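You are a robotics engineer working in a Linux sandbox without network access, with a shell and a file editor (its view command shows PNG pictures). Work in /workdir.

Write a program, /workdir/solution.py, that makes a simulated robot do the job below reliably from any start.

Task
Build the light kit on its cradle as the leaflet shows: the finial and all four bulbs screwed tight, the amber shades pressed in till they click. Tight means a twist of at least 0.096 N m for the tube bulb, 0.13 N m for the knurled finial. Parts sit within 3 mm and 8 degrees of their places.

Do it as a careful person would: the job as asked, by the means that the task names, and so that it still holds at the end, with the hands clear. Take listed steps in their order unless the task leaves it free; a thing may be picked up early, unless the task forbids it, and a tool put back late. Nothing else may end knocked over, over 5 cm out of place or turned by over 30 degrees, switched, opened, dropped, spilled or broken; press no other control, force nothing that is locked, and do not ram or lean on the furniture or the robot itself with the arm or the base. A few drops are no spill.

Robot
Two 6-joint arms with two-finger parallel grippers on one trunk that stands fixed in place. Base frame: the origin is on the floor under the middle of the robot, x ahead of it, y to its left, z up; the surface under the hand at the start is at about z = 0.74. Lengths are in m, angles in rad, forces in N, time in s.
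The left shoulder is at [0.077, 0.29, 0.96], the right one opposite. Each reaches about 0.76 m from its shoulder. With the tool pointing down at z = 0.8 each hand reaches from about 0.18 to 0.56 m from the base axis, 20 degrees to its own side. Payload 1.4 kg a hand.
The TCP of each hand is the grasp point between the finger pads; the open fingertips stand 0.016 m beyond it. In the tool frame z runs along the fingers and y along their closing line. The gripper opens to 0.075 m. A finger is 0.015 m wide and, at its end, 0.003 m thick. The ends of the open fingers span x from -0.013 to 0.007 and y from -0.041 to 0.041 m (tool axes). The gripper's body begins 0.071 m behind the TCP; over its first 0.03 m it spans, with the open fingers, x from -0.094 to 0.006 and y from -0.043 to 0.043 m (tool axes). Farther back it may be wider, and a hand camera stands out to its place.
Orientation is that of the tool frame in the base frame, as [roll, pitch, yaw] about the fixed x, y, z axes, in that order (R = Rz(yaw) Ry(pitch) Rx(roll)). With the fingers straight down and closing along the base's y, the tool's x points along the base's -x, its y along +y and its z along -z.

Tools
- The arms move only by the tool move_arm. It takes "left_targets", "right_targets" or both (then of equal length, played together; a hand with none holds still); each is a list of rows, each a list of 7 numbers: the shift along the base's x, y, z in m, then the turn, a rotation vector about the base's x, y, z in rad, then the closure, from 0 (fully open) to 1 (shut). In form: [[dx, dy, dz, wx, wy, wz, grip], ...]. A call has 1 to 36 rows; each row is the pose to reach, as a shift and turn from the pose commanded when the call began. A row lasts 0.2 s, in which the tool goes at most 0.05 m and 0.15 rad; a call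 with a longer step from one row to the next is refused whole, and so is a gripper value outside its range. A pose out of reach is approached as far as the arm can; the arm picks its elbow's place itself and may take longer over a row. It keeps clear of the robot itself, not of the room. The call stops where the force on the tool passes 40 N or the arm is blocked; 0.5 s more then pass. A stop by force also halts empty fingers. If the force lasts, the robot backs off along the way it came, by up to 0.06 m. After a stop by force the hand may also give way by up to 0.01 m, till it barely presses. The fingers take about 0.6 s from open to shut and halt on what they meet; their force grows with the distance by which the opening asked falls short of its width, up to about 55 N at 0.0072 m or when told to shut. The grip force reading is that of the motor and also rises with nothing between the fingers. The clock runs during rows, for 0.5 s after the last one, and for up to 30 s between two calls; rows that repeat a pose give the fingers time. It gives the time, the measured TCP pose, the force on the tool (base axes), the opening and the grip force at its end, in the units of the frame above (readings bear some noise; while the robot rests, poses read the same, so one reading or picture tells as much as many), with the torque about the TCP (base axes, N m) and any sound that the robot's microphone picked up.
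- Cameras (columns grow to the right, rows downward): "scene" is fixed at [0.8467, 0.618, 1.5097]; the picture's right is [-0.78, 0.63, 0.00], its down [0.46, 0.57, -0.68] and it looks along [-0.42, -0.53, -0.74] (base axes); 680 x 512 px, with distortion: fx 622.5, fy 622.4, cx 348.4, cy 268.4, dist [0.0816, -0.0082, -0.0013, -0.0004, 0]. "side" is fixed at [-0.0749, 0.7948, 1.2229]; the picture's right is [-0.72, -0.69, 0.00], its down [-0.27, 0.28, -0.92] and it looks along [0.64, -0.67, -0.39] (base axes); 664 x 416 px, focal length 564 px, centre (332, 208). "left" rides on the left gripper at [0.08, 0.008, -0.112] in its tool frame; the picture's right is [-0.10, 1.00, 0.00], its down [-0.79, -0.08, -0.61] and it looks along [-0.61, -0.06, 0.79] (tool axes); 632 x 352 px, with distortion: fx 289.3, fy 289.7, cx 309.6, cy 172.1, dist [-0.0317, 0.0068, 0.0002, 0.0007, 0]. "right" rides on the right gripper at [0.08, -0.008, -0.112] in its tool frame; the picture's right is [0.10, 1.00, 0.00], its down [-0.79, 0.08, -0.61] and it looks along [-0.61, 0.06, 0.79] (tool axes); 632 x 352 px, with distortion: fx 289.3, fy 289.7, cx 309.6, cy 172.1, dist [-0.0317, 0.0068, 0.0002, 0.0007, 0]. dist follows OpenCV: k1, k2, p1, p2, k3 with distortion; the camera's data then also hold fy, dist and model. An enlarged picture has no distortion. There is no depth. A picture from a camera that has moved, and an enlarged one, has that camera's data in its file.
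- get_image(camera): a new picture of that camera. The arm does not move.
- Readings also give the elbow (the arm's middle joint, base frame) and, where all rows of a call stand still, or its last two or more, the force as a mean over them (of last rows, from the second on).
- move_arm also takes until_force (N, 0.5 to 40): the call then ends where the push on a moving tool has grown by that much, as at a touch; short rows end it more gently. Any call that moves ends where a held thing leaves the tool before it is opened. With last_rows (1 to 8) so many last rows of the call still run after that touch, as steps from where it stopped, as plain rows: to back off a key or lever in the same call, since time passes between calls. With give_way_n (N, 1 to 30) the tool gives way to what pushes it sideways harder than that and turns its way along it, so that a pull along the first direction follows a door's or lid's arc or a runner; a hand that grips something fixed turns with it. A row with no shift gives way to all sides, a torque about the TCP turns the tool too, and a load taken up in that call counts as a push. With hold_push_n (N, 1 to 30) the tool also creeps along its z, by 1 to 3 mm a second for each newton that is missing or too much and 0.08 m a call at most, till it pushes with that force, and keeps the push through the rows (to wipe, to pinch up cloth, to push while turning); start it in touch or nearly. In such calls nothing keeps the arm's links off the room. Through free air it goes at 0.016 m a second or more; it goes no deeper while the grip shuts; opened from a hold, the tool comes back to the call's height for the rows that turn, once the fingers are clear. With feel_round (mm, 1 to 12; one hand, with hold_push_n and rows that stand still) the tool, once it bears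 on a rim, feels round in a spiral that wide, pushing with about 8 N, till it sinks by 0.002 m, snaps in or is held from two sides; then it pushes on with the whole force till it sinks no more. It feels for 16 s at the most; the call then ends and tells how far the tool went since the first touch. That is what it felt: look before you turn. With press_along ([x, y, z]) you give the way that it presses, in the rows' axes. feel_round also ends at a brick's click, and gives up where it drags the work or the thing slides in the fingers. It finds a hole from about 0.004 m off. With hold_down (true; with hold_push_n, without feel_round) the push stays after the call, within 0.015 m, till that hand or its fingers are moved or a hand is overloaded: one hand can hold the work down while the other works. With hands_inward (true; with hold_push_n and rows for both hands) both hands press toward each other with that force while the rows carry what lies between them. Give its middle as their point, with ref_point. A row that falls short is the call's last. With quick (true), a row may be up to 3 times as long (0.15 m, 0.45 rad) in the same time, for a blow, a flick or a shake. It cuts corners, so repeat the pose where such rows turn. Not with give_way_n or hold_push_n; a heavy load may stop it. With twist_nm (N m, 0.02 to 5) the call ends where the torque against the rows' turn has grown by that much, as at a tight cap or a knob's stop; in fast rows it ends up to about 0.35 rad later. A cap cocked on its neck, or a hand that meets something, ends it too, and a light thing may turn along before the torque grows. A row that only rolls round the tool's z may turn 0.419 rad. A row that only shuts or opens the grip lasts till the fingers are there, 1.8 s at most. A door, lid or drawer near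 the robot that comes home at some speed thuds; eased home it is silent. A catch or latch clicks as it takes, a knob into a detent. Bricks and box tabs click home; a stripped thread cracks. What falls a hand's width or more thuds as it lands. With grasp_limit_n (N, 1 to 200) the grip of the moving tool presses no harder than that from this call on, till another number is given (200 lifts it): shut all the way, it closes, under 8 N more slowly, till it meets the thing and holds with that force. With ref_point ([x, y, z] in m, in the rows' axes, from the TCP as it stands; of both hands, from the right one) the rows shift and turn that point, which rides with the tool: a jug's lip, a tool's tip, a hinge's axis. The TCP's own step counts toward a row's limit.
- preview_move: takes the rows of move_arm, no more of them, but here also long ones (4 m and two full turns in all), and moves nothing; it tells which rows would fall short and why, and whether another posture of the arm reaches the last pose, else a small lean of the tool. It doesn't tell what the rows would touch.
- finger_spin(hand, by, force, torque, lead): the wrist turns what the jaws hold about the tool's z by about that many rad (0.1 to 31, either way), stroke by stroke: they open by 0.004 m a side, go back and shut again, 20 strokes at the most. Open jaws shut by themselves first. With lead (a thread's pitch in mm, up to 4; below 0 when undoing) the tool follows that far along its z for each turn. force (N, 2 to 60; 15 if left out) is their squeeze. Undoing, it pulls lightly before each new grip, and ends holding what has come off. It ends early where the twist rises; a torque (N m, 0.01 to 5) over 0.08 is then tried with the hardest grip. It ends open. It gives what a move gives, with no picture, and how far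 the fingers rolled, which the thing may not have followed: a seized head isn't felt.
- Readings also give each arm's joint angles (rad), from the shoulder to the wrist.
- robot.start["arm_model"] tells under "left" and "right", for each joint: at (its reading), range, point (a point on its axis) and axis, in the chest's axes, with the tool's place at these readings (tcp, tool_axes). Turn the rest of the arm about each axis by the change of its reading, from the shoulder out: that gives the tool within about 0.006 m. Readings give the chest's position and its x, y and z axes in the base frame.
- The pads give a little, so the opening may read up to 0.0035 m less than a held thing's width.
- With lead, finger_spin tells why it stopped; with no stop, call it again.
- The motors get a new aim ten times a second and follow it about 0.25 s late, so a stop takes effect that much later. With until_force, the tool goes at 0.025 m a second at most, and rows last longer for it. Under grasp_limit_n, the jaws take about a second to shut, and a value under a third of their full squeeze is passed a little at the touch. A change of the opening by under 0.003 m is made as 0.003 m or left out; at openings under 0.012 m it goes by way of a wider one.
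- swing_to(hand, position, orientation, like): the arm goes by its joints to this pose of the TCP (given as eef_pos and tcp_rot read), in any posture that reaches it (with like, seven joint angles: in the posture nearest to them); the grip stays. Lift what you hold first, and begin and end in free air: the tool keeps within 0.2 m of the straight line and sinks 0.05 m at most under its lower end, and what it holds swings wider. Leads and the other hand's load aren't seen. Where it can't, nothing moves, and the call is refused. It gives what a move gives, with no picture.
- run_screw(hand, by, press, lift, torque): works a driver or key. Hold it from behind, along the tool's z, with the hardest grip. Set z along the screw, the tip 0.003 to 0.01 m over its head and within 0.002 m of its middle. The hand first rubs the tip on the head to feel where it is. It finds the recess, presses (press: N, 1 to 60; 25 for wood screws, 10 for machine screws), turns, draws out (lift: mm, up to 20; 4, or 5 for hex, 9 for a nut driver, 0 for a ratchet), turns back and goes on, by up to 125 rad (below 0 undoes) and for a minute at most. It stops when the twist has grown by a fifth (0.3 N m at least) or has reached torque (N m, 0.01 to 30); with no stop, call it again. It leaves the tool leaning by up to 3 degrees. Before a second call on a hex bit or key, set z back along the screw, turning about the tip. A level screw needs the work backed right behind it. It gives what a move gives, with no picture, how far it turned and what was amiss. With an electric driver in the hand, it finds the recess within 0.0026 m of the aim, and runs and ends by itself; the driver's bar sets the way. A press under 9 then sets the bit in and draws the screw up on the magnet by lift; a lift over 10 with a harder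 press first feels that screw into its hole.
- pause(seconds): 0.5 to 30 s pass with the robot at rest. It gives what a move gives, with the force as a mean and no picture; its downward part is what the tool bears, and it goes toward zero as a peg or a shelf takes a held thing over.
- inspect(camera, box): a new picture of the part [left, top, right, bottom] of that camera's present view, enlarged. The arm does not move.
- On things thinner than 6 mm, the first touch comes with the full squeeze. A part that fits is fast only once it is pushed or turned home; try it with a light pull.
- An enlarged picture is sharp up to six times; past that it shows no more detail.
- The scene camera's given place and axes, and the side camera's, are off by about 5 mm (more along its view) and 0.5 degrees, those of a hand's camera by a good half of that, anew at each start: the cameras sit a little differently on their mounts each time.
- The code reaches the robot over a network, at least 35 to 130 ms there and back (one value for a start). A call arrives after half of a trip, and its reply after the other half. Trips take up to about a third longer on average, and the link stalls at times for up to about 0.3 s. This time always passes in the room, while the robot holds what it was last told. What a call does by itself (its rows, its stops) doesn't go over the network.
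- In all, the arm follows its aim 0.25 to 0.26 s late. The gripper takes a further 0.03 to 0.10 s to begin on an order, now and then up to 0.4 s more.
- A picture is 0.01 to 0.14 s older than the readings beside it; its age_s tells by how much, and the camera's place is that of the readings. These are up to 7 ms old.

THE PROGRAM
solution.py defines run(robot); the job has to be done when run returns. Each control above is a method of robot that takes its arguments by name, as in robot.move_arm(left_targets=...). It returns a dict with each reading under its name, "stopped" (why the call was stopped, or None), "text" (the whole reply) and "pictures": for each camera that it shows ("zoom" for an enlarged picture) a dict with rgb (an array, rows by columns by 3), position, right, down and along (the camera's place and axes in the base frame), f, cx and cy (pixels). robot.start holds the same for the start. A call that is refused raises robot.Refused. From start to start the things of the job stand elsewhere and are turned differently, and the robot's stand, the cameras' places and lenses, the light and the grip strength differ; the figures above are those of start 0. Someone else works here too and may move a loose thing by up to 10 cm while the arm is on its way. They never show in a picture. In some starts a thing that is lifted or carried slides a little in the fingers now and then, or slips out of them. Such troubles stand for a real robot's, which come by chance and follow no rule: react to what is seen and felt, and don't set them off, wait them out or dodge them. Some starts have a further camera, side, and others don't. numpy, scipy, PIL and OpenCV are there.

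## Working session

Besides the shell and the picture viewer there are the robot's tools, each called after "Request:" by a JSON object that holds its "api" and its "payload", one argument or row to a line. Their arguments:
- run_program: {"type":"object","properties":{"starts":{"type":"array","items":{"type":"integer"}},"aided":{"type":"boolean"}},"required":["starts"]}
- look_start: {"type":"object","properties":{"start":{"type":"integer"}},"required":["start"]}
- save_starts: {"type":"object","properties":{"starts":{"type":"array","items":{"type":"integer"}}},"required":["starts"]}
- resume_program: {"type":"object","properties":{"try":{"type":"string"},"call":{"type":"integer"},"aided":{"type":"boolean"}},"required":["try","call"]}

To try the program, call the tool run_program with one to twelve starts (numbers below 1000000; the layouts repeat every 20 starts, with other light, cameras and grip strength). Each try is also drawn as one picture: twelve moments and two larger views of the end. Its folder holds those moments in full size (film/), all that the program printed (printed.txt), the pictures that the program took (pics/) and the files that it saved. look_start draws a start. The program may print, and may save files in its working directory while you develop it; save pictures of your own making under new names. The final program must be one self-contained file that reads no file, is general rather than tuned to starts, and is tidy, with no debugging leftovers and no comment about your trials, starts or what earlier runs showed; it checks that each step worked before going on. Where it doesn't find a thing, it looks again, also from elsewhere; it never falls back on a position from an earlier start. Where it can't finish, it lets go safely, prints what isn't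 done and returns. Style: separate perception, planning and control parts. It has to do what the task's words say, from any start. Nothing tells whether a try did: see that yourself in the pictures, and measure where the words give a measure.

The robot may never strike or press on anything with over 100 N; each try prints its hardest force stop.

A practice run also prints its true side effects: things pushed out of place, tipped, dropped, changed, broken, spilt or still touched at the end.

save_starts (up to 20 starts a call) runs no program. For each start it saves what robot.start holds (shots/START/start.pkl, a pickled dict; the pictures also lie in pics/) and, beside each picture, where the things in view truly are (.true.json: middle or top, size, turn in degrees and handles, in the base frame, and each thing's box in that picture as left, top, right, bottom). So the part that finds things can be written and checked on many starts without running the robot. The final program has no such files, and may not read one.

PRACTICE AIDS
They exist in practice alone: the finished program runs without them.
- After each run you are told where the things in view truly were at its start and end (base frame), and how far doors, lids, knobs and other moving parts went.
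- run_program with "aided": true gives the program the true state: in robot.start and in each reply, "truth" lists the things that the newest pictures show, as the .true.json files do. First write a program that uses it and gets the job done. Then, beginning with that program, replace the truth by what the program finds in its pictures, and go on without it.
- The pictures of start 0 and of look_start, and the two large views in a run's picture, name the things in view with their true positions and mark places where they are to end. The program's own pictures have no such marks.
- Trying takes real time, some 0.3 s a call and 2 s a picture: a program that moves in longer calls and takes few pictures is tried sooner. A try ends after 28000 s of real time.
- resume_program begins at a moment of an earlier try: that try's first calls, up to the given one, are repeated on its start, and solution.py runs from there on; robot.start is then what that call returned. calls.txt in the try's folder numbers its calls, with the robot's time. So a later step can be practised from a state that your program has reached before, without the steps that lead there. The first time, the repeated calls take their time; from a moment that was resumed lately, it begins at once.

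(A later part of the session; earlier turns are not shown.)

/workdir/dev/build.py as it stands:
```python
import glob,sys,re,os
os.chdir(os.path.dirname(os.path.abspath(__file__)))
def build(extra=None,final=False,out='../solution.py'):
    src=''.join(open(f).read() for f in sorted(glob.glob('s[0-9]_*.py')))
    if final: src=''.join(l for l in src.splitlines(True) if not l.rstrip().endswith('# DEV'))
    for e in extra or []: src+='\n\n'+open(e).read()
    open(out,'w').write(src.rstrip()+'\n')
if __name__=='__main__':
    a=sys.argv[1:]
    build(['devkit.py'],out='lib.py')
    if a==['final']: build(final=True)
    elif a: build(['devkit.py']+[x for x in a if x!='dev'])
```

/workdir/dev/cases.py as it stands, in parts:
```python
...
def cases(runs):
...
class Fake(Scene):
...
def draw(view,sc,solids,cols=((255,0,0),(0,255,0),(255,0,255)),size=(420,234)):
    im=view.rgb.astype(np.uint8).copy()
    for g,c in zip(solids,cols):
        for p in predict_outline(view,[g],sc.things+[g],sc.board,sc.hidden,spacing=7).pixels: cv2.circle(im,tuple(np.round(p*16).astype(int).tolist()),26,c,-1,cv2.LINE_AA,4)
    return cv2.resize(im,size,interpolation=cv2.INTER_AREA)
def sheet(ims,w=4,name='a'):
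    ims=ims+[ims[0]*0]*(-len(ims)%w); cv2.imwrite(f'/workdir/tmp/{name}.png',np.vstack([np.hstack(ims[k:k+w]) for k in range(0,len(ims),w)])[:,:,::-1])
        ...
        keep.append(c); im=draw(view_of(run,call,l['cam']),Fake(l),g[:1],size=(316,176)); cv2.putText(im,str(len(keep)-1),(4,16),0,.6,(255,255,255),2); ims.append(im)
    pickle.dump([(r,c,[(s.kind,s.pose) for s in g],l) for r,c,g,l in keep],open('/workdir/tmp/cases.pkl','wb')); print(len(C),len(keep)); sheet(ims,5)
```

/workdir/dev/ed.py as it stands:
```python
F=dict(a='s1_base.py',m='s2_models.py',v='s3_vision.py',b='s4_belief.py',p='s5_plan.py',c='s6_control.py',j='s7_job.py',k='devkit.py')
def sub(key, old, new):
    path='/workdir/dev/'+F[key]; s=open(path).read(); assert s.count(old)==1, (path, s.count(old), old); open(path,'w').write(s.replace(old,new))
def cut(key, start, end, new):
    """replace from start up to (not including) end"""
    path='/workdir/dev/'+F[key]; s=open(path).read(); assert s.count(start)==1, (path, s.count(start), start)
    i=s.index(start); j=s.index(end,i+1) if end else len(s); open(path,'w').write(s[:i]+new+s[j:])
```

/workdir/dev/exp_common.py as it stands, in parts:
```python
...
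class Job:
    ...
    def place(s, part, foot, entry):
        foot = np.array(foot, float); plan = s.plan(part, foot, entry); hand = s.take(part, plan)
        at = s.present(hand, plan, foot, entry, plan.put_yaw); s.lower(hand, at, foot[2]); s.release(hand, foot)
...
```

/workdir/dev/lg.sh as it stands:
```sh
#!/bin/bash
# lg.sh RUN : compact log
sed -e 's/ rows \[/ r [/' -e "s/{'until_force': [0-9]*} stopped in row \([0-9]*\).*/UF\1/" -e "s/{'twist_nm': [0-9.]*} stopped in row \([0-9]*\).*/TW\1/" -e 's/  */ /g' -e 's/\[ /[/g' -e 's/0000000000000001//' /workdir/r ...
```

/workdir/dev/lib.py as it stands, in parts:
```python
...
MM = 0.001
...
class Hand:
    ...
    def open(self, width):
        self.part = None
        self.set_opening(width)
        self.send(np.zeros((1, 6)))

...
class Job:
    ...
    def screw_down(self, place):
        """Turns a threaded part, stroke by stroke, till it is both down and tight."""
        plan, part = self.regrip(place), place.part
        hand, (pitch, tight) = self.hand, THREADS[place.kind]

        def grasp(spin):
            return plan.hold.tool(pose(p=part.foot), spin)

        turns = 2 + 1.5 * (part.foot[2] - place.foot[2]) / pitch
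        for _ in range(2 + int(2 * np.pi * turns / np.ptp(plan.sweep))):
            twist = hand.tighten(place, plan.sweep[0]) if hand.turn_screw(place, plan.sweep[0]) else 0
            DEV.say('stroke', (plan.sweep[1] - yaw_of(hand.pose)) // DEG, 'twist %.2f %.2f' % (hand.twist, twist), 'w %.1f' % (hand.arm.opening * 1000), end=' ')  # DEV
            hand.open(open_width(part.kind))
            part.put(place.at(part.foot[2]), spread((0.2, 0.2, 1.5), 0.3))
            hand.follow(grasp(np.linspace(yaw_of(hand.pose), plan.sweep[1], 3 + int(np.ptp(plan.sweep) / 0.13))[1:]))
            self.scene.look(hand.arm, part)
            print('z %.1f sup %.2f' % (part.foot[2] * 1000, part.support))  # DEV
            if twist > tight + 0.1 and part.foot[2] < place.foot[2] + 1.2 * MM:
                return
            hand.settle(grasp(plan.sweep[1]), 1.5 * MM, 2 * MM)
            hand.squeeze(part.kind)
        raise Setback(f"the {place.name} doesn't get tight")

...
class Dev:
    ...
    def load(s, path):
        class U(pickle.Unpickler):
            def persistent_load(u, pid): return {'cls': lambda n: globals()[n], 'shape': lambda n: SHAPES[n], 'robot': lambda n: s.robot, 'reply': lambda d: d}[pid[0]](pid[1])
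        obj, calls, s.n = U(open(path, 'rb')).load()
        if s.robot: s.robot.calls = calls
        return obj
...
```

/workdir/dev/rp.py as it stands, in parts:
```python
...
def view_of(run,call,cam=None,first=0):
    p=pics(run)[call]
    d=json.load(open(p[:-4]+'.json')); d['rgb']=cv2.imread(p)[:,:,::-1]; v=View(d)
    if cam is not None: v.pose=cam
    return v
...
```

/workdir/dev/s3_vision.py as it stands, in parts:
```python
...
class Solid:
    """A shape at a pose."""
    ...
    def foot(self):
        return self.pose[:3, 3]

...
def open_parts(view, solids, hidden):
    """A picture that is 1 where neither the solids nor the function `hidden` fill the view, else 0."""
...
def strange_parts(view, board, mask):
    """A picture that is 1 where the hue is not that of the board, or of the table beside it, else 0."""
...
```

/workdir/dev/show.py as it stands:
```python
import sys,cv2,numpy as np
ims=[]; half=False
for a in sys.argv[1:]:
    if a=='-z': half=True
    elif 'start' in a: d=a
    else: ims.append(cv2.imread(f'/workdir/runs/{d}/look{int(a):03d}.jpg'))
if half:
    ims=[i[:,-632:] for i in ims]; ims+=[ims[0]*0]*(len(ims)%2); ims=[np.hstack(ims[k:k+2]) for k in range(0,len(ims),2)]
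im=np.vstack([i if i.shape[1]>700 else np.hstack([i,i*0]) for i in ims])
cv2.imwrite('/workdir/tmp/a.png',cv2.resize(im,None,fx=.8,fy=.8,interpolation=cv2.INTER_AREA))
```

```bash
cd /workdir/runs; for s in 40 41 43 44 46 47 48 49 50 51; do grep -h unsettled 027_start$s/log.txt | sed -e 's/  */ /g' | cut -c1-130 | sed "s/^/$s /"; done; echo; for s in 40 41 43 44 46 47 48 49 50 51; do grep -h JUMP 027_start$s/log.txt | sed -e 's/  */ /g' | cut -c1-130 | sed "s/^/$s /"; done
```

```text
40 [378 493s] unsettled [ 0.7 1.02 -0.26 1.48 -0.05 3.51] [-0.63 1.81 6.95 5.43 0.2 -3.85]
40 [537 669s] unsettled [-0.33 -0.6 0.29 2.26 -1.05 0.33] [ 2.85 -1.23 7.86 -4.2 -7.18 -0. ]
40 [567 704s] unsettled [ 0.78 0.7 1.85 -1.07 -4.87 0.14] [ 2.73 1.11 9.03 -10.2 -11.07 -3.73]
41 [304 383s] unsettled [ 0.72 -0.02 0.83 -2.52 -2.26 1.15] [ 4.19 0.97 8.71 -6.01 -11.18 5.52]
41 [354 434s] unsettled [ 0.76 -0.14 1.34 3.94 -1.57 3.74] [ 1.39 1.86 9.12 4.61 -15.95 4.27]
41 [386 472s] unsettled [ 1.5 -1.55 1.48 -7.7 -6.09 -0.91] [ 2.51 1.99 10.27 -5.66 -5.92 12.92]
41 [1048 1352s] unsettled [ 1.78 0.55 3.12 1.24 -6.13 1.01] [ 3.73 -0.72 9.21 -6. -17.22 3.63]
41 [1108 1411s] unsettled [-0.76 -0.2 1.99 -3.87 -3. -2.55] [ -0.27 -2.5 -0.01 2.1 3.46 -10.39]
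43 [666 876s] unsettled [ 0.21 -0.52 1.6 -4.33 -2.73 1.22] [ 2.7 -0.22 8.14 -10.56 -13.85 15.07]
43 [1035 1451s] unsettled [ 0.22 0.07 0.87 -3.49 -4.51 2. ] [-0.78 1.3 -0.64 -1.52 -1.99 -4.59]
44 [393 527s] unsettled [ 1.06 0.28 -0.34 -0.64 -1.18 -1.36] [ 2.84 1.96 7.45 -9.43 -4.32 0.08]
44 [520 669s] unsettled [-0.89 0.8 -5.78 7.15 6.07 -4.04] [-1.88 -2.35 2.71 1.59 5.35 -4.66]
44 [808 1134s] unsettled [-0.73 1.08 -3.63 4.15 6.46 0.14] [ 0.32 4.24 1.21 0.95 -5.85 3.14]
44 [1000 1421s] unsettled [-0.39 -0.28 -1.34 0.18 -0.28 -2.66] [ 0.88 0.83 8.51 0.11 -25.05 -3.28]
46 [594 743s] unsettled [ 0.45 0.77 0.35 -1.88 0.95 1.18] [ 0.65 1.94 5.4 -10.27 0.72 -2.28]
46 [672 842s] unsettled [-0.36 -0.43 0.5 -1.27 -0.66 0.25] [ 0.98 2.04 9.24 -6.34 -13.45 3.2 ]
47 [648 813s] unsettled [-0.24 -0.85 -0.23 0.1 0.47 -2.54] [ 0.42 -2.73 -1.69 4.1 7.65 -2.6 ]
47 [942 1299s] unsettled [ 1.47 0.53 3.6 -3.73 -6.94 4.52] [ 2.7 0.12 6.14 -4.16 -9.9 -0.69]
48 [373 454s] unsettled [ 0.77 -0.1 2.07 3.35 -0.37 0.33] [-0.44 -2.43 1.85 14.74 4.97 1.27]
48 [462 547s] unsettled [ 1.43 -0.71 4.02 0.28 -7.49 -0.32] [ 0.93 1.83 5.33 0.74 -8.74 0.02]
48 [679 804s] unsettled [ 0.21 -0.44 -1.92 -1.52 -0.39 0.6 ] [ 0.34 -0.74 -0.74 11.61 5.69 -1.5 ]
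48 [1246 1572s] unsettled [-0.9 0.7 -0.6 0.27 -0.09 1.04] [ 1.32 3.72 -3.75 5.23 5.23 3.89]
49 [404 501s] unsettled [-0.65 0.24 -1.27 2.43 2.37 -1.82] [ 2.67 0.92 5.84 2.22 -7.34 0.75]
49 [978 1309s] unsettled [ 0.43 -0.47 3.4 -1.48 -6.96 -1.79] [ 1.92 4.32 7.56 -0.49 -13.95 0.49]
49 [1156 1495s] unsettled [-0.23 -0.73 -2.03 0.38 3.32 -5.05] [ 1.75 0.81 -3.64 -0.45 4.39 -1.1 ]
50 [78 69s] unsettled [ 1.21 -0.21 2.09 -2.78 -4.28 0.78] [ 0.01 -5.1 4.7 -14.35 -10.82 1.15]
50 [293 374s] unsettled [ 1.49 -1.26 2.81 -4.47 -11.22 1.43] [ 1.77 -4.86 11.22 -9.83 -20.36 10.81]
50 [316 396s] unsettled [-0.36 0.16 2.38 1.75 2.84 1.53] [ 1.45 -0.58 7.76 4.85 -2.86 5.36]
50 [382 465s] unsettled [ 0.19 0.23 -0.11 -0.17 -0.24 -2.22] [ 3.48 -1.38 9. 18.2 -14.75 -0.65]
50 [446 538s] unsettled [ 0.07 0.27 0.86 1.79 -2.76 -0.02] [ 0.64 4.46 5.37 2.82 -12.57 10.64]
50 [541 640s] unsettled [-0.05 0.39 0.35 -1.99 -0.59 0.62] [ 1.38 -0.57 6.6 -15.31 -2.06 5.59]
50 [592 700s] unsettled [ 0.8 0.23 -0.82 1.93 5.96 -1.17] [-0.47 1.68 4.39 -7.28 -3.7 -8.85]
50 [685 830s] unsettled [-1.78 0.47 -0.76 4.46 -1.25 -1.73] [-2.05 -2.85 8.5 -7.68 -6.76 -1.62]
50 [1000 1327s] unsettled [ 0.04 0.1 1.56 2.15 -1.51 3.01] [ 1.97 1.09 -0.48 -0.66 7.26 -4.11]
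50 [1023 1346s] unsettled [ 0.68 -1.6 2.5 -2.43 -5.56 -3.3 ] [ 0.89 -3.24 8.42 -3.74 -18.8 -6.57]
50 [1143 1471s] unsettled [ 0.64 -0.83 -0.1 -4.06 -5.83 0.54] [-1.31 -0.69 -6.53 11.07 17.15 -5.21]
51 [640 845s] unsettled [ 0.88 -0.48 1.28 -2.73 -4.8 -1.65] [ 1.75 -1.82 10.17 -7.59 -16.82 11.75]

40 [329 441s] JUMP cup 0.40>0.29 [1. 3. 0. 0. 0. 0.]
40 [334 446s] JUMP cup 0.39>0.34 [0. 2. 0. 0. 0. 0.]
41 [986 1288s] JUMP shade 0.21>0.17 [ 0. 0. -2.5 0. 0. 0. ]
43 [67 78s] JUMP cap 0.47>0.43 [ 2. -1. 0. 0. 0. 0.]
43 [333 462s] JUMP cup 0.41>0.21 [ 1. -5. 0. 0. 0. 0.]
43 [379 510s] JUMP cup 0.15>0.08 [ -6.72 -0.01 -31.59 -0.34 139.63 0.32]
43 [392 529s] JUMP cup 0.27>0.24 [3. 0. 0. 0. 0. 0.]
43 [990 1398s] JUMP shade 0.17>0.09 [ 0. 0. -3. 0. 0. 0.]
43 [1106 1536s] JUMP shade 0.20>0.16 [ 0. 0. -2.5 0. 0. 0. ]
44 [320 438s] JUMP cup 0.13>0.06 [4. 8. 0. 0. 0. 0.]
44 [330 448s] JUMP cup 0.36>0.27 [0. 0. 2. 0. 0. 0.]
46 [384 501s] JUMP cup 0.36>0.32 [ 0. 0. -2. 0. 0. 0.]
46 [501 620s] JUMP sleeve 0.32>0.28 [0. 0. 2. 0. 0. 0.]
46 [863 1144s] JUMP bulb 0.31>0.27 [ 0.39 -1.43 2.13 -33.69 -9.14 -0.12]
47 [336 427s] JUMP cup 0.38>0.34 [0. 0. 2. 0. 0. 0.]
47 [743 966s] JUMP bulb 0.20>0.15 [0. 0. 2. 0. 0. 0.]
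48 [51 44s] JUMP cap 0.46>0.28 [ 4. -2. 0. 0. 0. 0.]
48 [326 408s] JUMP cup 0.40>0.34 [ 1. -2. 0. 0. 0. 0.]
48 [522 606s] JUMP sleeve 0.33>0.30 [0. 0. 2. 0. 0. 0.]
48 [551 637s] JUMP bulb 0.20>0.16 [0. 0. 2.5 0. 0. 0. ]
49 [278 363s] JUMP cup 0.46>0.42 [ 0. -2. 0. 0. 0. 0.]
49 [618 770s] JUMP bulb 0.26>0.21 [2. 1. 0. 0. 0. 0.]
49 [833 1103s] JUMP bulb 0.31>0.25 [ 0.39 -1.45 2.1 -33.67 -9.19 -0.12]
50 [319 399s] JUMP cup 0.39>0.33 [ 0. 0. -2. 0. 0. 0.]
50 [360 444s] JUMP cup 0.44>0.19 [ 0. -5. 0. 0. 0. 0.]
50 [899 1166s] JUMP bulb 0.30>0.27 [ 0.53 -1.45 2.07 -32.76 -12.05 0.1 ]
50 [911 1182s] JUMP bulb 0.34>0.30 [0. 0. 2. 0. 0. 0.]
50 [1091 1415s] JUMP shade 0.27>0.24 [ 2.61 -0.94 -0.99 -11.82 -32.84 -0.25]
51 [87 88s] JUMP cap 0.28>0.21 [ 0. 0. -2. 0. 0. 0.]
51 [105 108s] JUMP neck 0.30>0.27 [0. 2. 0. 0. 0. 0.]
51 [349 466s] JUMP cup 0.34>0.27 [0. 0. 2. 0. 0. 0.]
51 [517 660s] JUMP sleeve 0.27>0.21 [0. 0. 2. 0. 0. 0.]
51 [840 1181s] JUMP bulb 0.31>0.25 [ 0.38 -1.41 2.03 -33.68 -9.16 -0.28]
51 [941 1348s] JUMP shade 0.17>0.13 [ 0. 0. -3. 0. 0. 0.]
```

```bash
cd /workdir/runs; for s in 40 41 43 44 46 47 48 49 50 51; do echo -n "$s: "; grep -B1 -h '^Done: .*\(bulb\|finial\)' 027_start$s/log.txt | grep stroke | sed -e 's/.*twist [-0-9.]* \([0-9.]*\) w \([0-9.]*\) z \([0-9.]*\).*/\1@\3/' | tr '\n' ' '; grep -h pressed 027_start$s/log.txt | sed -e 's/.*shade \[[^]]* \([0-9.]*\) *\] tilt.*/\1/' | tr '\n' ' '; echo; done; grep -h -B12 -A14 "over #.*sleeve" 027_start41/log.txt | sed -e 's/  */ /g' | cut -c1-150 | grep -A3 -B3 "down" | head -50
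```

```text
40: 0.36@88.1 0.30@69.3 0.32@69.3 0.30@69.8 0.32@68.6 49.4 49.4 48.3 48.2 
41: 0.36@88.3 49.4 49.4 47.8 47.8 
43: 0.35@88.1 0.34@69.4 0.31@69.9 0.30@68.8 0.37@70.0 49.4 49.3 47.5 48.2 
44: 0.34@88.2 0.26@69.3 0.37@69.7 0.30@68.6 0.52@68.8 49.3 49.4   
46: 0.37@88.0 0.20@69.4 0.32@69.5 0.39@69.6 0.38@69.7 49.2 49.1 47.9 48.3 
47: 0.37@88.1 0.43@69.3 0.34@70.1 0.32@69.8 0.30@70.2 49.8 49.2 48.4 48.4 
48: 0.32@88.0 0.30@69.3 0.32@69.7 0.35@70.1 0.33@70.1 49.4 49.1 48.6 48.6 
49: 0.36@88.3 0.20@69.4 0.43@69.6 0.31@69.7 0.45@70.1 49.5 49.3 48.4 48.2 
50: 0.29@88.6 0.32@69.4 0.31@70.1 0.32@67.5 0.34@68.3 49.8 49.1 48.1 48.2 
51: 0.36@88.1 0.30@69.4 0.32@69.7 0.37@69.5 0.39@68.7 49.1 49.2 48.4 48.2 
[402 489s] over #86 cup [-74.1 74.5 88.8] tilt [ 0.1 -0.1] sup 0.67
[403 490s] l 5 rows [-84.95 76.56 95.64] F [ 0.9 0.7 -0.7] T [-0.04 -0.01 0.03] w 56.6 g 17 {'until_force': 4} stopped in row 3 (left hand): the force
[405 493s] down #86 cup [-72.2 74.1 46. ] tilt [-0.7 -0.1] sup 0.67
[409 495s] look 87 left 1415 pts 0.65 shade0.04
[409 495s] seen #87 cup [-73.9 74.3 46.5] tilt [ 0.7 -0.2] sup 0.67
Done: near left cup
--
[430 518s] over #92 sleeve [ 75. -74.7 88.4] tilt [-0. -0.] sup 0.75
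[431 519s] l 5 rows [ 69.39 -72.95 116.38] F [ 0.4 -0.4 1.1] T [-0.03 -0.03 0.02] w 25.3 g 16 {'until_force': 4} stopped in row 3 (left hand): the for
[432 520s] l 5 rows [ 71. -74. 116.27] F [-0.6 0.9 -0.1] T [ 0.01 -0.03 0. ] w 25.3 g 17 {'until_force': 4} stopped in row 2 (left hand): the force on
[432 520s] down #92 sleeve [ 79.8 -77.2 83.7] tilt [-1.2 0.5] sup 0.75
[439 524s] over #94 sleeve [ 72.1 -73.4 90.9] tilt [ 0.2 -0.1] sup 0.80
[443 529s] down #94 sleeve [ 74. -75.4 48.5] tilt [-0.3 0.3] sup 0.80
[447 531s] seen #95 sleeve [ 74.5 -74.3 48.2] tilt [ 0.7 -0.5] sup 0.85
Done: far right sleeve
[447 531s] checkpoint 
--
[463 550s] look 99 left 604 pts 0.61 shade0.09
[469 554s] look 100 left 840 pts 0.65 shade0.12
[472 556s] over #100 sleeve [74.3 74.1 88.1] tilt [-0.1 0. ] sup 0.63
[474 560s] down #100 sleeve [74.9 74.4 48.9] tilt [-0.6 0.3] sup 0.63
[478 562s] look 101 left 1213 pts 0.64 shade0.13
[478 562s] seen #101 sleeve [74.7 74.7 48.3] tilt [ 0.3 -0.2] sup 0.60
Done: far left sleeve
--
[498 582s] over #106 sleeve [-75. -74.4 86.2] tilt [ 0.2 -0.2] sup 0.72
[499 583s] l 5 rows [-76.71 -74.27 115.68] F [-0.1 1. 0.9] T [-0.03 0.01 -0.03] w 25.3 g 15 {'until_force': 4} stopped in row 2 (left hand): the force
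[500 584s] l 5 rows [-76.72 -73.35 115.22] F [-0.9 0.7 -0.4] T [-0.01 -0.03 -0.01] w 25.3 g 15 {'until_force': 4} stopped in row 2 (left hand): the fo
[500 584s] down #106 sleeve [-75. -74.3 84.4] tilt [-0. -0.] sup 0.72
[508 589s] over #108 sleeve [-76.1 -73. 88.2] tilt [-0.2 0.2] sup 0.74
[511 593s] l 1 rows [-76.82 -71.9 80.33] F [ 0.2 -0.5 0.4] T [-0.01 -0.02 0.01] w 25.3 g 14 {'until_force': 4} stopped in row 1 (left hand): the force
[511 593s] down #108 sleeve [-74.9 -73.1 49.5] tilt [-0.4 0.2] sup 0.74
[515 595s] seen #109 sleeve [-74.3 -73.7 49. ] tilt [-0. 0.3] sup 0.87
Done: near right sleeve
[515 595s] checkpoint 
--
[533 613s] look 114 left 1498 pts 0.66 shade0.03
[534 614s] over #114 sleeve [-73.8 74. 89. ] tilt [-0. -0.1] sup 0.57
[535 617s] l 5 rows [-78.93 75.29 82.08] F [-0.3 0.3 0.4] T [-0.06 -0.03 -0.01] w 25.1 g 15 {'until_force': 4} stopped in row 5 (left hand): the force
[535 617s] down #114 sleeve [-74.3 74.6 48.9] tilt [ 0.1 -0.1] sup 0.57
[539 619s] look 115 left 1560 pts 0.68 shade0.06
[539 619s] seen #115 sleeve [-74.4 74.1 49.1] tilt [-0.7 -0. ] sup 0.81
Done: near left sleeve
```

```bash
cd /workdir; for s in 46 49 44; do dev/lg.sh 027_start$s 190 | grep -B14 'Done: far right bulb' | grep -v -e line -e seen; done; ls runs/027_start46 | grep -v -e look -e '^ck'
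```

```text
[539 664s] stroke 94.0 twist 0.05 0.00 w 31.2 z 76.0 sup 0.71
[546 675s] stroke 94.0 twist 0.03 0.00 w 31.2 z 75.3 sup 0.75
[553 686s] stroke 93.0 twist 0.06 0.00 w 30.8 z 74.7 sup 0.79
[560 697s] stroke 94.0 twist 0.07 0.00 w 30.8 z 74.0 sup 0.73
[567 708s] stroke 94.0 twist 0.08 0.00 w 30.8 z 73.5 sup 0.77
[577 722s] stroke 94.0 twist 0.05 0.00 w 31.2 z 72.8 sup 0.75
[584 733s] stroke 93.0 twist 0.01 0.00 w 31.2 z 72.1 sup 0.78
[594 743s] unsettled [0.45 0.77 0.35 -1.88 0.95 1.18] [0.65 1.94 5.4 -10.27 0.72 -2.28]
[596 748s] stroke 94.0 twist 0.00 0.00 w 31.2 z 71.4 sup 0.80
[603 759s] stroke 94.0 twist 0.04 0.00 w 30.8 z 70.8 sup 0.81
[610 770s] stroke 94.0 twist 0.05 0.00 w 30.8 z 70.2 sup 0.82
[617 781s] l 14 r [71.62 -73.33 117.93] F [0.9 -0.2 1.5] T [0.17 0. -0.16] w 30.8 g 17 TW14
0.20 0.13 0.13 0.13 [621 786s] stroke 100.0 twist 0.13 0.20 w 30.8 z 69.4 sup 0.79
Done: far right bulb
[538 643s] stroke 103.0 twist 0.05 0.00 w 30.9 z 76.0 sup 0.77
[547 656s] stroke 104.0 twist 0.06 0.00 w 30.9 z 75.2 sup 0.83
[554 668s] stroke 104.0 twist 0.06 0.00 w 30.7 z 74.7 sup 0.80
[561 679s] stroke 104.0 twist 0.04 0.00 w 31.2 z 73.9 sup 0.78
[568 691s] stroke 104.0 twist 0.06 0.00 w 30.7 z 73.4 sup 0.78
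[575 703s] stroke 104.0 twist 0.01 0.00 w 30.9 z 72.6 sup 0.79
[582 715s] stroke 104.0 twist 0.05 0.00 w 30.9 z 71.9 sup 0.80
[591 728s] stroke 104.0 twist 0.07 0.00 w 30.7 z 71.1 sup 0.80
[598 740s] stroke 105.0 twist 0.06 0.00 w 30.9 z 70.4 sup 0.78
[605 752s] l 15 r [72.43 -74.07 116.96] F [1.6 0.5 1.7] T [0.14 0.1 -0.16] w 30.9 g 16 TW15
0.07 0.13 0.20 0.11 [609 756s] stroke 110.0 twist 0.11 0.20 w 30.7 z 69.4 sup 0.79
Done: far right bulb
[539 694s] stroke 94.0 twist 0.04 0.00 w 30.9 z 75.9 sup 0.84
[548 708s] stroke 94.0 twist 0.01 0.00 w 30.9 z 75.3 sup 0.84
[555 720s] stroke 94.0 twist 0.00 0.00 w 30.7 z 74.6 sup 0.84
[562 732s] stroke 94.0 twist 0.02 0.00 w 30.7 z 74.0 sup 0.82
[569 744s] stroke 94.0 twist 0.05 0.00 w 30.9 z 73.3 sup 0.84
[576 755s] stroke 94.0 twist 0.03 0.00 w 30.9 z 72.6 sup 0.89
[584 768s] stroke 94.0 twist 0.01 0.00 w 30.9 z 72.0 sup 0.86
[591 780s] stroke 94.0 twist 0.00 0.00 w 30.8 z 71.3 sup 0.86
[599 793s] stroke 93.0 twist 0.06 0.00 w 30.7 z 70.7 sup 0.83
[606 805s] stroke 94.0 twist 0.02 0.00 w 30.9 z 70.1 sup 0.86
[613 817s] l 14 r [74.13 -75.3 115.24] F [0.9 -0.1 1.5] T [0.05 0.06 -0.07] w 31.1 g 17 TW14
0.18 0.10 0.26 [616 820s] stroke 100.0 twist 0.26 0.26 w 31.1 z 69.3 sup 0.84
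Done: far right bulb
calls.txt
film
film.png
log.txt
pics
printed.txt
solution.py
```

```bash
cd /workdir/dev; python3 - <<'E'
from ed import *
sub('j','''        turns = 2 + 1.5 * (part.foot[2] - place.foot[2]) / pitch
''','''        turns, proof = 2 + 1.5 * (part.foot[2] - place.foot[2]) / pitch, 0
''')
sub('j','''            if twist > tight + 0.1 and part.foot[2] < place.foot[2] + 1.2 * MM:
                return
''','''            proof = (twist > tight + 0.1) * (proof + 1 + (twist > tight + 0.2))
            if proof >= 2 and part.foot[2] < place.foot[2] + min(0.6 * proof, 2.6) * MM:
                return
''')
sub('j','''        """Turns a threaded part, stroke by stroke, till it is both down and tight."""''','''        """Turns a threaded part, stroke by stroke, till it is both down and tight.

        The joints' friction shows in the twist, so it has to be far over what is tight once, or well over it twice.
        """''')
E
python3 build.py; cat > t50.py <<'E'
from cases import *
C=pickle.load(open('/workdir/tmp/cases.pkl','rb'))
ims=[]
for i in map(int,sys.argv[1:]):
    run,call,g,l=C[i]; v=view_of(run,call,l['cam']); sc=Fake(l); g=[Solid(*x) for x in g]
    mask=open_parts(v,sc.things,sc.hidden); st=strange_parts(v,sc.board,mask)
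    im=draw(v,sc,g[:3]); b=cv2.resize(np.uint8(np.dstack([st*mask*255,st*mask*255,(1-mask)*160])),(420,234))
    cv2.putText(im,str(i),(4,16),0,.6,(255,255,255),2); ims+= [im,b]
    print(i,run,[(s.kind,(s.foot*1000).round(),s.axis) for s in g][:3])
sheet(ims,4)
E
python3 t50.py 4 15 16 17 28 19 24 29
```

```text
4 026_start30 [('sleeve', array([-72.,  78.,  48.]), array([-0.01, -0.02,  1.  ]))]
15 026_start31 [('bulb', array([-123., -182.,    3.]), array([-0.02,  0.05,  1.  ]))]
16 026_start31 [('bulb', array([-114., -145.,   76.]), array([ 0.13,  0.05, -0.99]))]
17 026_start31 [('bulb', array([ -79., -188.,    7.]), array([-0.45,  0.84,  0.3 ])), ('bulb', array([ -34., -145.,   19.]), array([-0.96, -0.28, -0.05])), ('bulb', array([-105., -157.,   75.]), array([ 0.05,  0.21, -0.98]))]
28 027_start45 [('cup', array([  72., -270.,    0.]), array([-0.01, -0.01,  1.  ])), ('cup', array([  71., -270.,   13.]), array([ 0.01, -0.01, -1.  ]))]
19 026_start32 [('cap', array([-151.,  -11.,    3.]), array([-0.1, -0. ,  1. ])), ('cap', array([-152.,  -10.,   14.]), array([ 0.04, -0.02, -1.  ]))]
24 026_start33 [('cap', array([-83., -14.,   1.]), array([-0.05, -0.  ,  1.  ])), ('cap', array([-85., -13.,  14.]), array([ 0.01, -0.02, -1.  ]))]
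29 027_start51 [('cap', array([-132.,   -2.,    1.]), array([0.  , 0.02, 1.  ])), ('cap', array([-133.,   -1.,   14.]), array([-0.05,  0.01, -1.  ]))]
```

View /workdir/tmp/a.png

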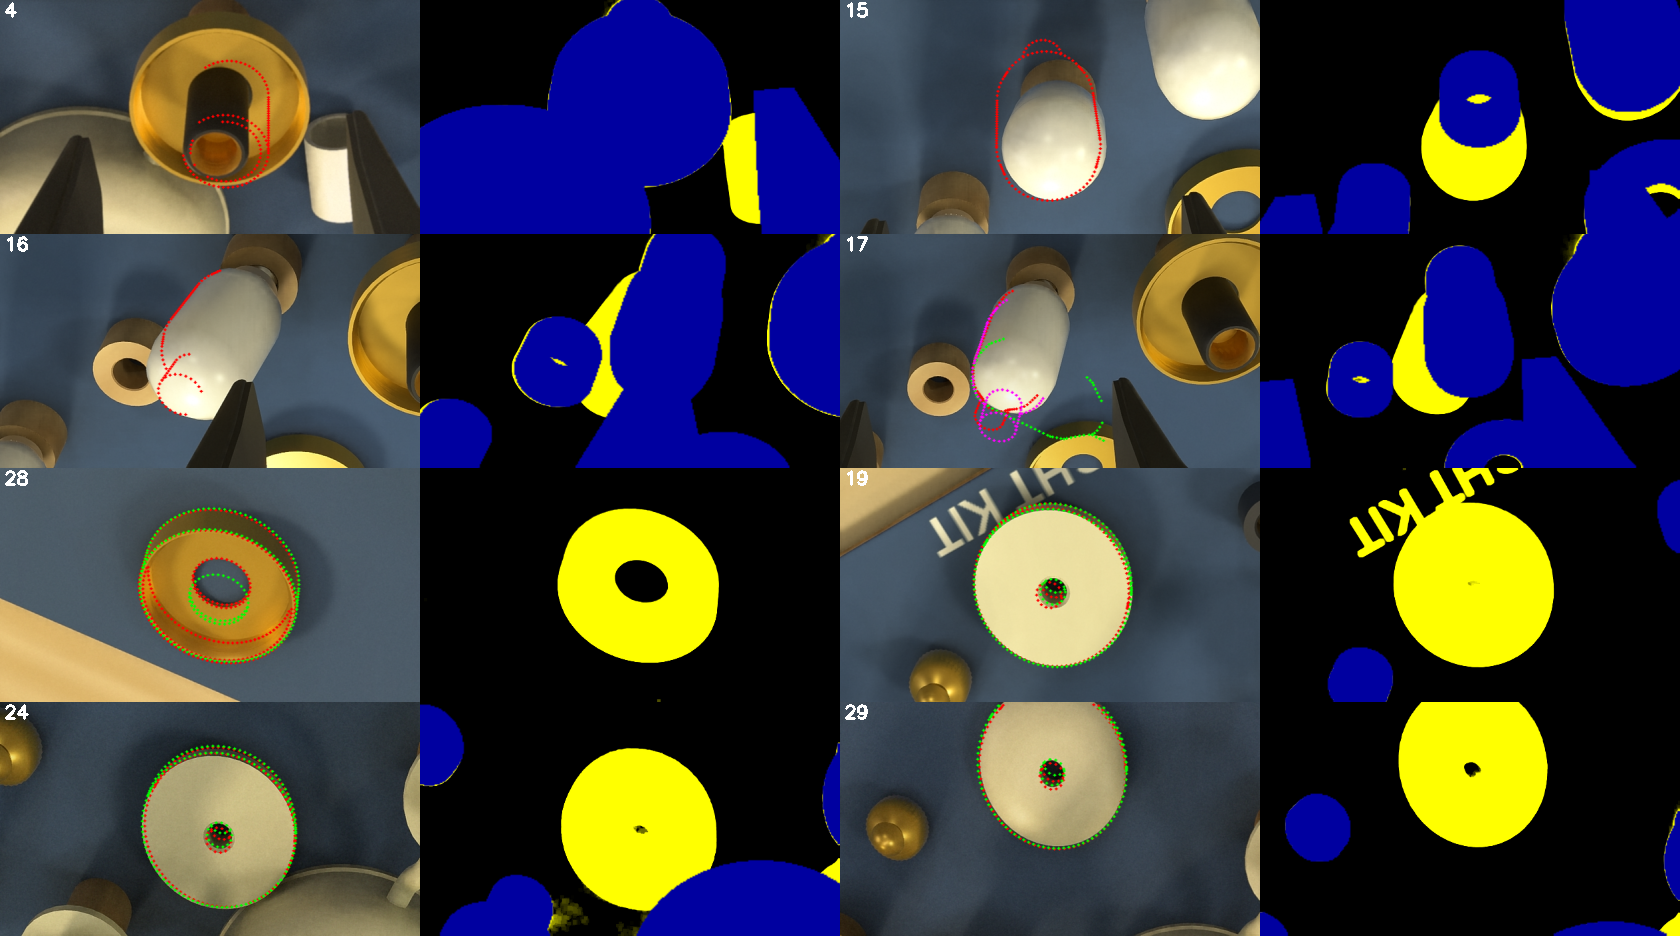

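```bash
cd /workdir; for s in 32 33; do echo == $s; dev/lg.sh 026_start$s 170 | awk '/DROP cap/{f=1} f{print} /Done: cap|GIVE UP cap/{exit}' | grep -v -e 'rivals' -e ' line ' | head -44; done
```

```text
== 32
[66 60s] DROP cap [-58. -1. 117.]
Setback: injected
[74 68s] rival cap [-151. -11. 3.] [-0.1 -0. 1. ] 0.46 0.55
[74 68s] rival cap [-152. -10. 14.] [0.04 -0.02 -1. ] 0.54 0.59
[74 68s] fitted #35 cap [-152. -9.7 14.3] tilt [0. -0. -1.] sup 0.86
[74 68s] missing []
Setback: no cap is within reach
[79 74s] rival cap [-150. -11. 1.] [-0.02 0.05 1. ] 0.45 0.55
[79 74s] rival cap [-152. -10. 14.] [-0.01 -0.02 -1. ] 0.56 0.62
[79 74s] fitted #37 cap [-152. -9.7 14.3] tilt [0. -0. -1.] sup 0.86
[79 74s] missing []
Setback: no cap is within reach
[84 81s] rival cap [-152. -10. 14.] [0.03 -0.02 -1. ] 0.56 0.61
[84 81s] rival cap [-150. -11. 1.] [-0.04 0.02 1. ] 0.46 0.55
[84 81s] fitted #39 cap [-152. -9.7 14.2] tilt [0. -0. -1.] sup 0.86
[84 81s] missing []
Setback: no cap is within reach
Not done: cap, neck, finial, far left cup, far left sleeve, far left bulb, far left shade
[89 90s] GIVE UP cap
== 33
[62 54s] DROP cap [-56. -0. 118.]
Setback: injected
[68 59s] rival cap [-83. -14. 1.] [-0.05 0. 1. ] 0.39 0.41
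[68 59s] rival cap [-85. -13. 14.] [0.01 -0.02 -1. ] 0.52 0.40
[68 59s] fitted #32 cap [-84.9 -13.3 14. ] tilt [0. -0. -1.] sup 0.80
[68 59s] missing []
Setback: no cap is within reach
[73 66s] rival cap [-85. -13. 14.] [0.02 0. -1. ] 0.53 0.45
[73 66s] rival cap [-83. -14. 2.] [-0.02 0.05 1. ] 0.43 0.44
[73 66s] fitted #34 cap [-84.9 -13.2 14. ] tilt [0. -0. -1.] sup 0.78
[73 66s] missing []
Setback: no cap is within reach
[78 73s] rival cap [-85. -13. 14.] [-0. -0.01 -1. ] 0.54 0.46
[78 73s] rival cap [-83. -14. 2.] [-0.06 0.01 1. ] 0.44 0.44
[78 73s] fitted #36 cap [-84.9 -13.3 13.9] tilt [0. -0. -1.] sup 0.77
[78 73s] missing []
Setback: no cap is within reach
Not done: cap, neck, finial, near left cup, near left sleeve, near left bulb, near left shade
[83 82s] GIVE UP cap
```

```bash
cd /workdir/runs; ls -d 02[0-7]_* | tr '\n' ' '; echo; for r in 020 021 022 023 027; do for d in ${r}_*; do [ -f $d/log.txt ] && f=$d/log.txt || f=$d/printed.txt; grep -H -e 'left the tool' -e 'slid in' -e 'left the fingers' $f | sed -e 's/  */ /g' -e 's/F \[.*w /w /' -e 's/.log.txt//' | cut -c1-190; done; done; dev=../dev; ../dev/lg.sh 027_start43 160 2>/dev/null | grep -B8 -A16 'JUMP cup 0.15'
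```

```text
020_start12 020_start14 020_start15 020_start16 021_start12 021_start15 021_start17 022_start15 022_start17 022_start18 023_start1 023_start15 023_start17 023_start18 023_start19 023_start7 024_start0 024_start2 024_start4 024_start5 024_start6 024_start9 025_start20 025_start21 025_start22 025_start23 025_start24 025_start25 026_start30 026_start31 026_start32 026_start33 027_start40 027_start41 027_start42 027_start43 027_start44 027_start45 027_start46 027_start47 027_start48 027_start49 027_start50 027_start51 
020_start15:Setback: the finial slid in the fingers
022_start15:[65 62s] l 5 rows [-147.07 2.14 55.72] w the measured one
022_start15:Setback: the cap left the fingers
022_start15:Setback: the cup slid in the fingers
022_start15:[427 522s] r 3 rows [ 61.42 -184.87 52.79] w the measured one
022_start15:Setback: the cup left the fingers
022_start18:[495 650s] l 9 rows [-128.41 -12.15 117.29] w the measured one
022_start18:Setback: the cup left the fingers
023_start1:[1085 1442s] l 14 rows [-33.16 126.95 230.27] w the measured one
023_start1:Setback: the shade left the fingers
023_start17:[970 1398s] l 16 rows [ 68.17 230.1 210.47] w the measured one
023_start17:Setback: the shade left the fingers
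023_start18:[360 440s] r 5 rows [ 62.97 -279.18 52.95] w the measured one
023_start18:Setback: the cup left the fingers
023_start18:[399 482s] r 5 rows [ 62.49 -187.53 49.91] w the measured one
023_start18:Setback: the cup left the fingers
027_start45:[366 457s] r 18 rows [ 43.64 -228.15 169.69] w the measured one
027_start45:Setback: the cup left the fingers
027_start51:[66 67s] l 10 rows [-37.76 -1.21 150.06] w the measured one
027_start51:Setback: the cap left the fingers
[356 487s] down #86 cup [-73.2 -71.9 46.2] tilt [-0.4 -0.2] sup 0.78
[360 490s] seen #87 cup [-74.4 -73.6 46.2] tilt [0.1 0.1] sup 0.80
Done: near right cup
[360 490s] PLAN board[-38. -186. 0.][0. 0. 1.] right [70. -180.] c1.16 h8 l30 b13 30/30 -0/30 [95. 125.]
[363 494s] seen #88 cup [70.3 -180.2 0.1] tilt [-0.1 0. ] sup 0.80
[367 498s] seen #89 cup [70.6 -180.2 0.1] tilt [-0.1 -0. ] sup 0.72
[367 498s] line [-0.49 0.06 -3.58 0.83 -3.31 0.06]
[372 503s] held #90 cup [67.3 -182.5 27.4] tilt [1.3 0.5] sup 0.67
[379 510s] JUMP cup 0.15>0.08 [-6.72 -0.01 -31.59 -0.34 139.63 0.32]
[383 514s] over #92 cup [-38.1 -186.7 5. ] tilt [0. 0.] sup nan
[385 516s] down #92 cup [-36.3 -185.3 0.9] tilt [-0.4 0. ] sup nan
[389 519s] seen #93 cup [-37.2 -185.8 0. ] tilt [-0. -0.1] sup 0.87
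[389 519s] PLAN near left cup left [-37. -186.] c0.54 h8 l30 b13 0/30 -10/30 [-95. 95.]
[392 529s] JUMP cup 0.27>0.24 [3. 0. 0. 0. 0. 0.]
[393 529s] seen #94 cup [-34. -186.1 -0.5] tilt [-0.1 0.6] sup 0.64
[397 532s] seen #95 cup [-34.2 -186.1 -0. ] tilt [-0.1 0.9] sup 0.62
[397 532s] line [-3.21 3. -2.46 1.18 13.92 -2.44]
[402 538s] held #96 cup [-37.7 -184.4 29.2] tilt [1.9 0.2] sup 0.76
[410 547s] over #98 cup [-73.8 73.7 89.5] tilt [-0.1 0. ] sup 0.67
[411 550s] l 5 r [-79.75 75.12 64.16] F [0.4 -0.6 0.3] T [-0.03 0. 0.01] w 57.0 g 16 UF5
[411 550s] down #98 cup [-72.2 73.6 46.6] tilt [-0.5 0.1] sup 0.67
[415 553s] seen #99 cup [-73.4 74.4 46.7] tilt [0.9 -0.1] sup 0.71
Done: near left cup
[415 553s] PLAN far right sleeve left [-111. 310.] c0.74 h24 l40 b11 25/40 -20/40 [-60. 15.]
[418 557s] seen #100 sleeve [-110.8 310. -0.1] tilt [-0.1 0. ] sup 0.95
```

```bash
cd /workdir; python3 dev/show.py 027_start43 90 91 92 93
```

```text
(no output)
```

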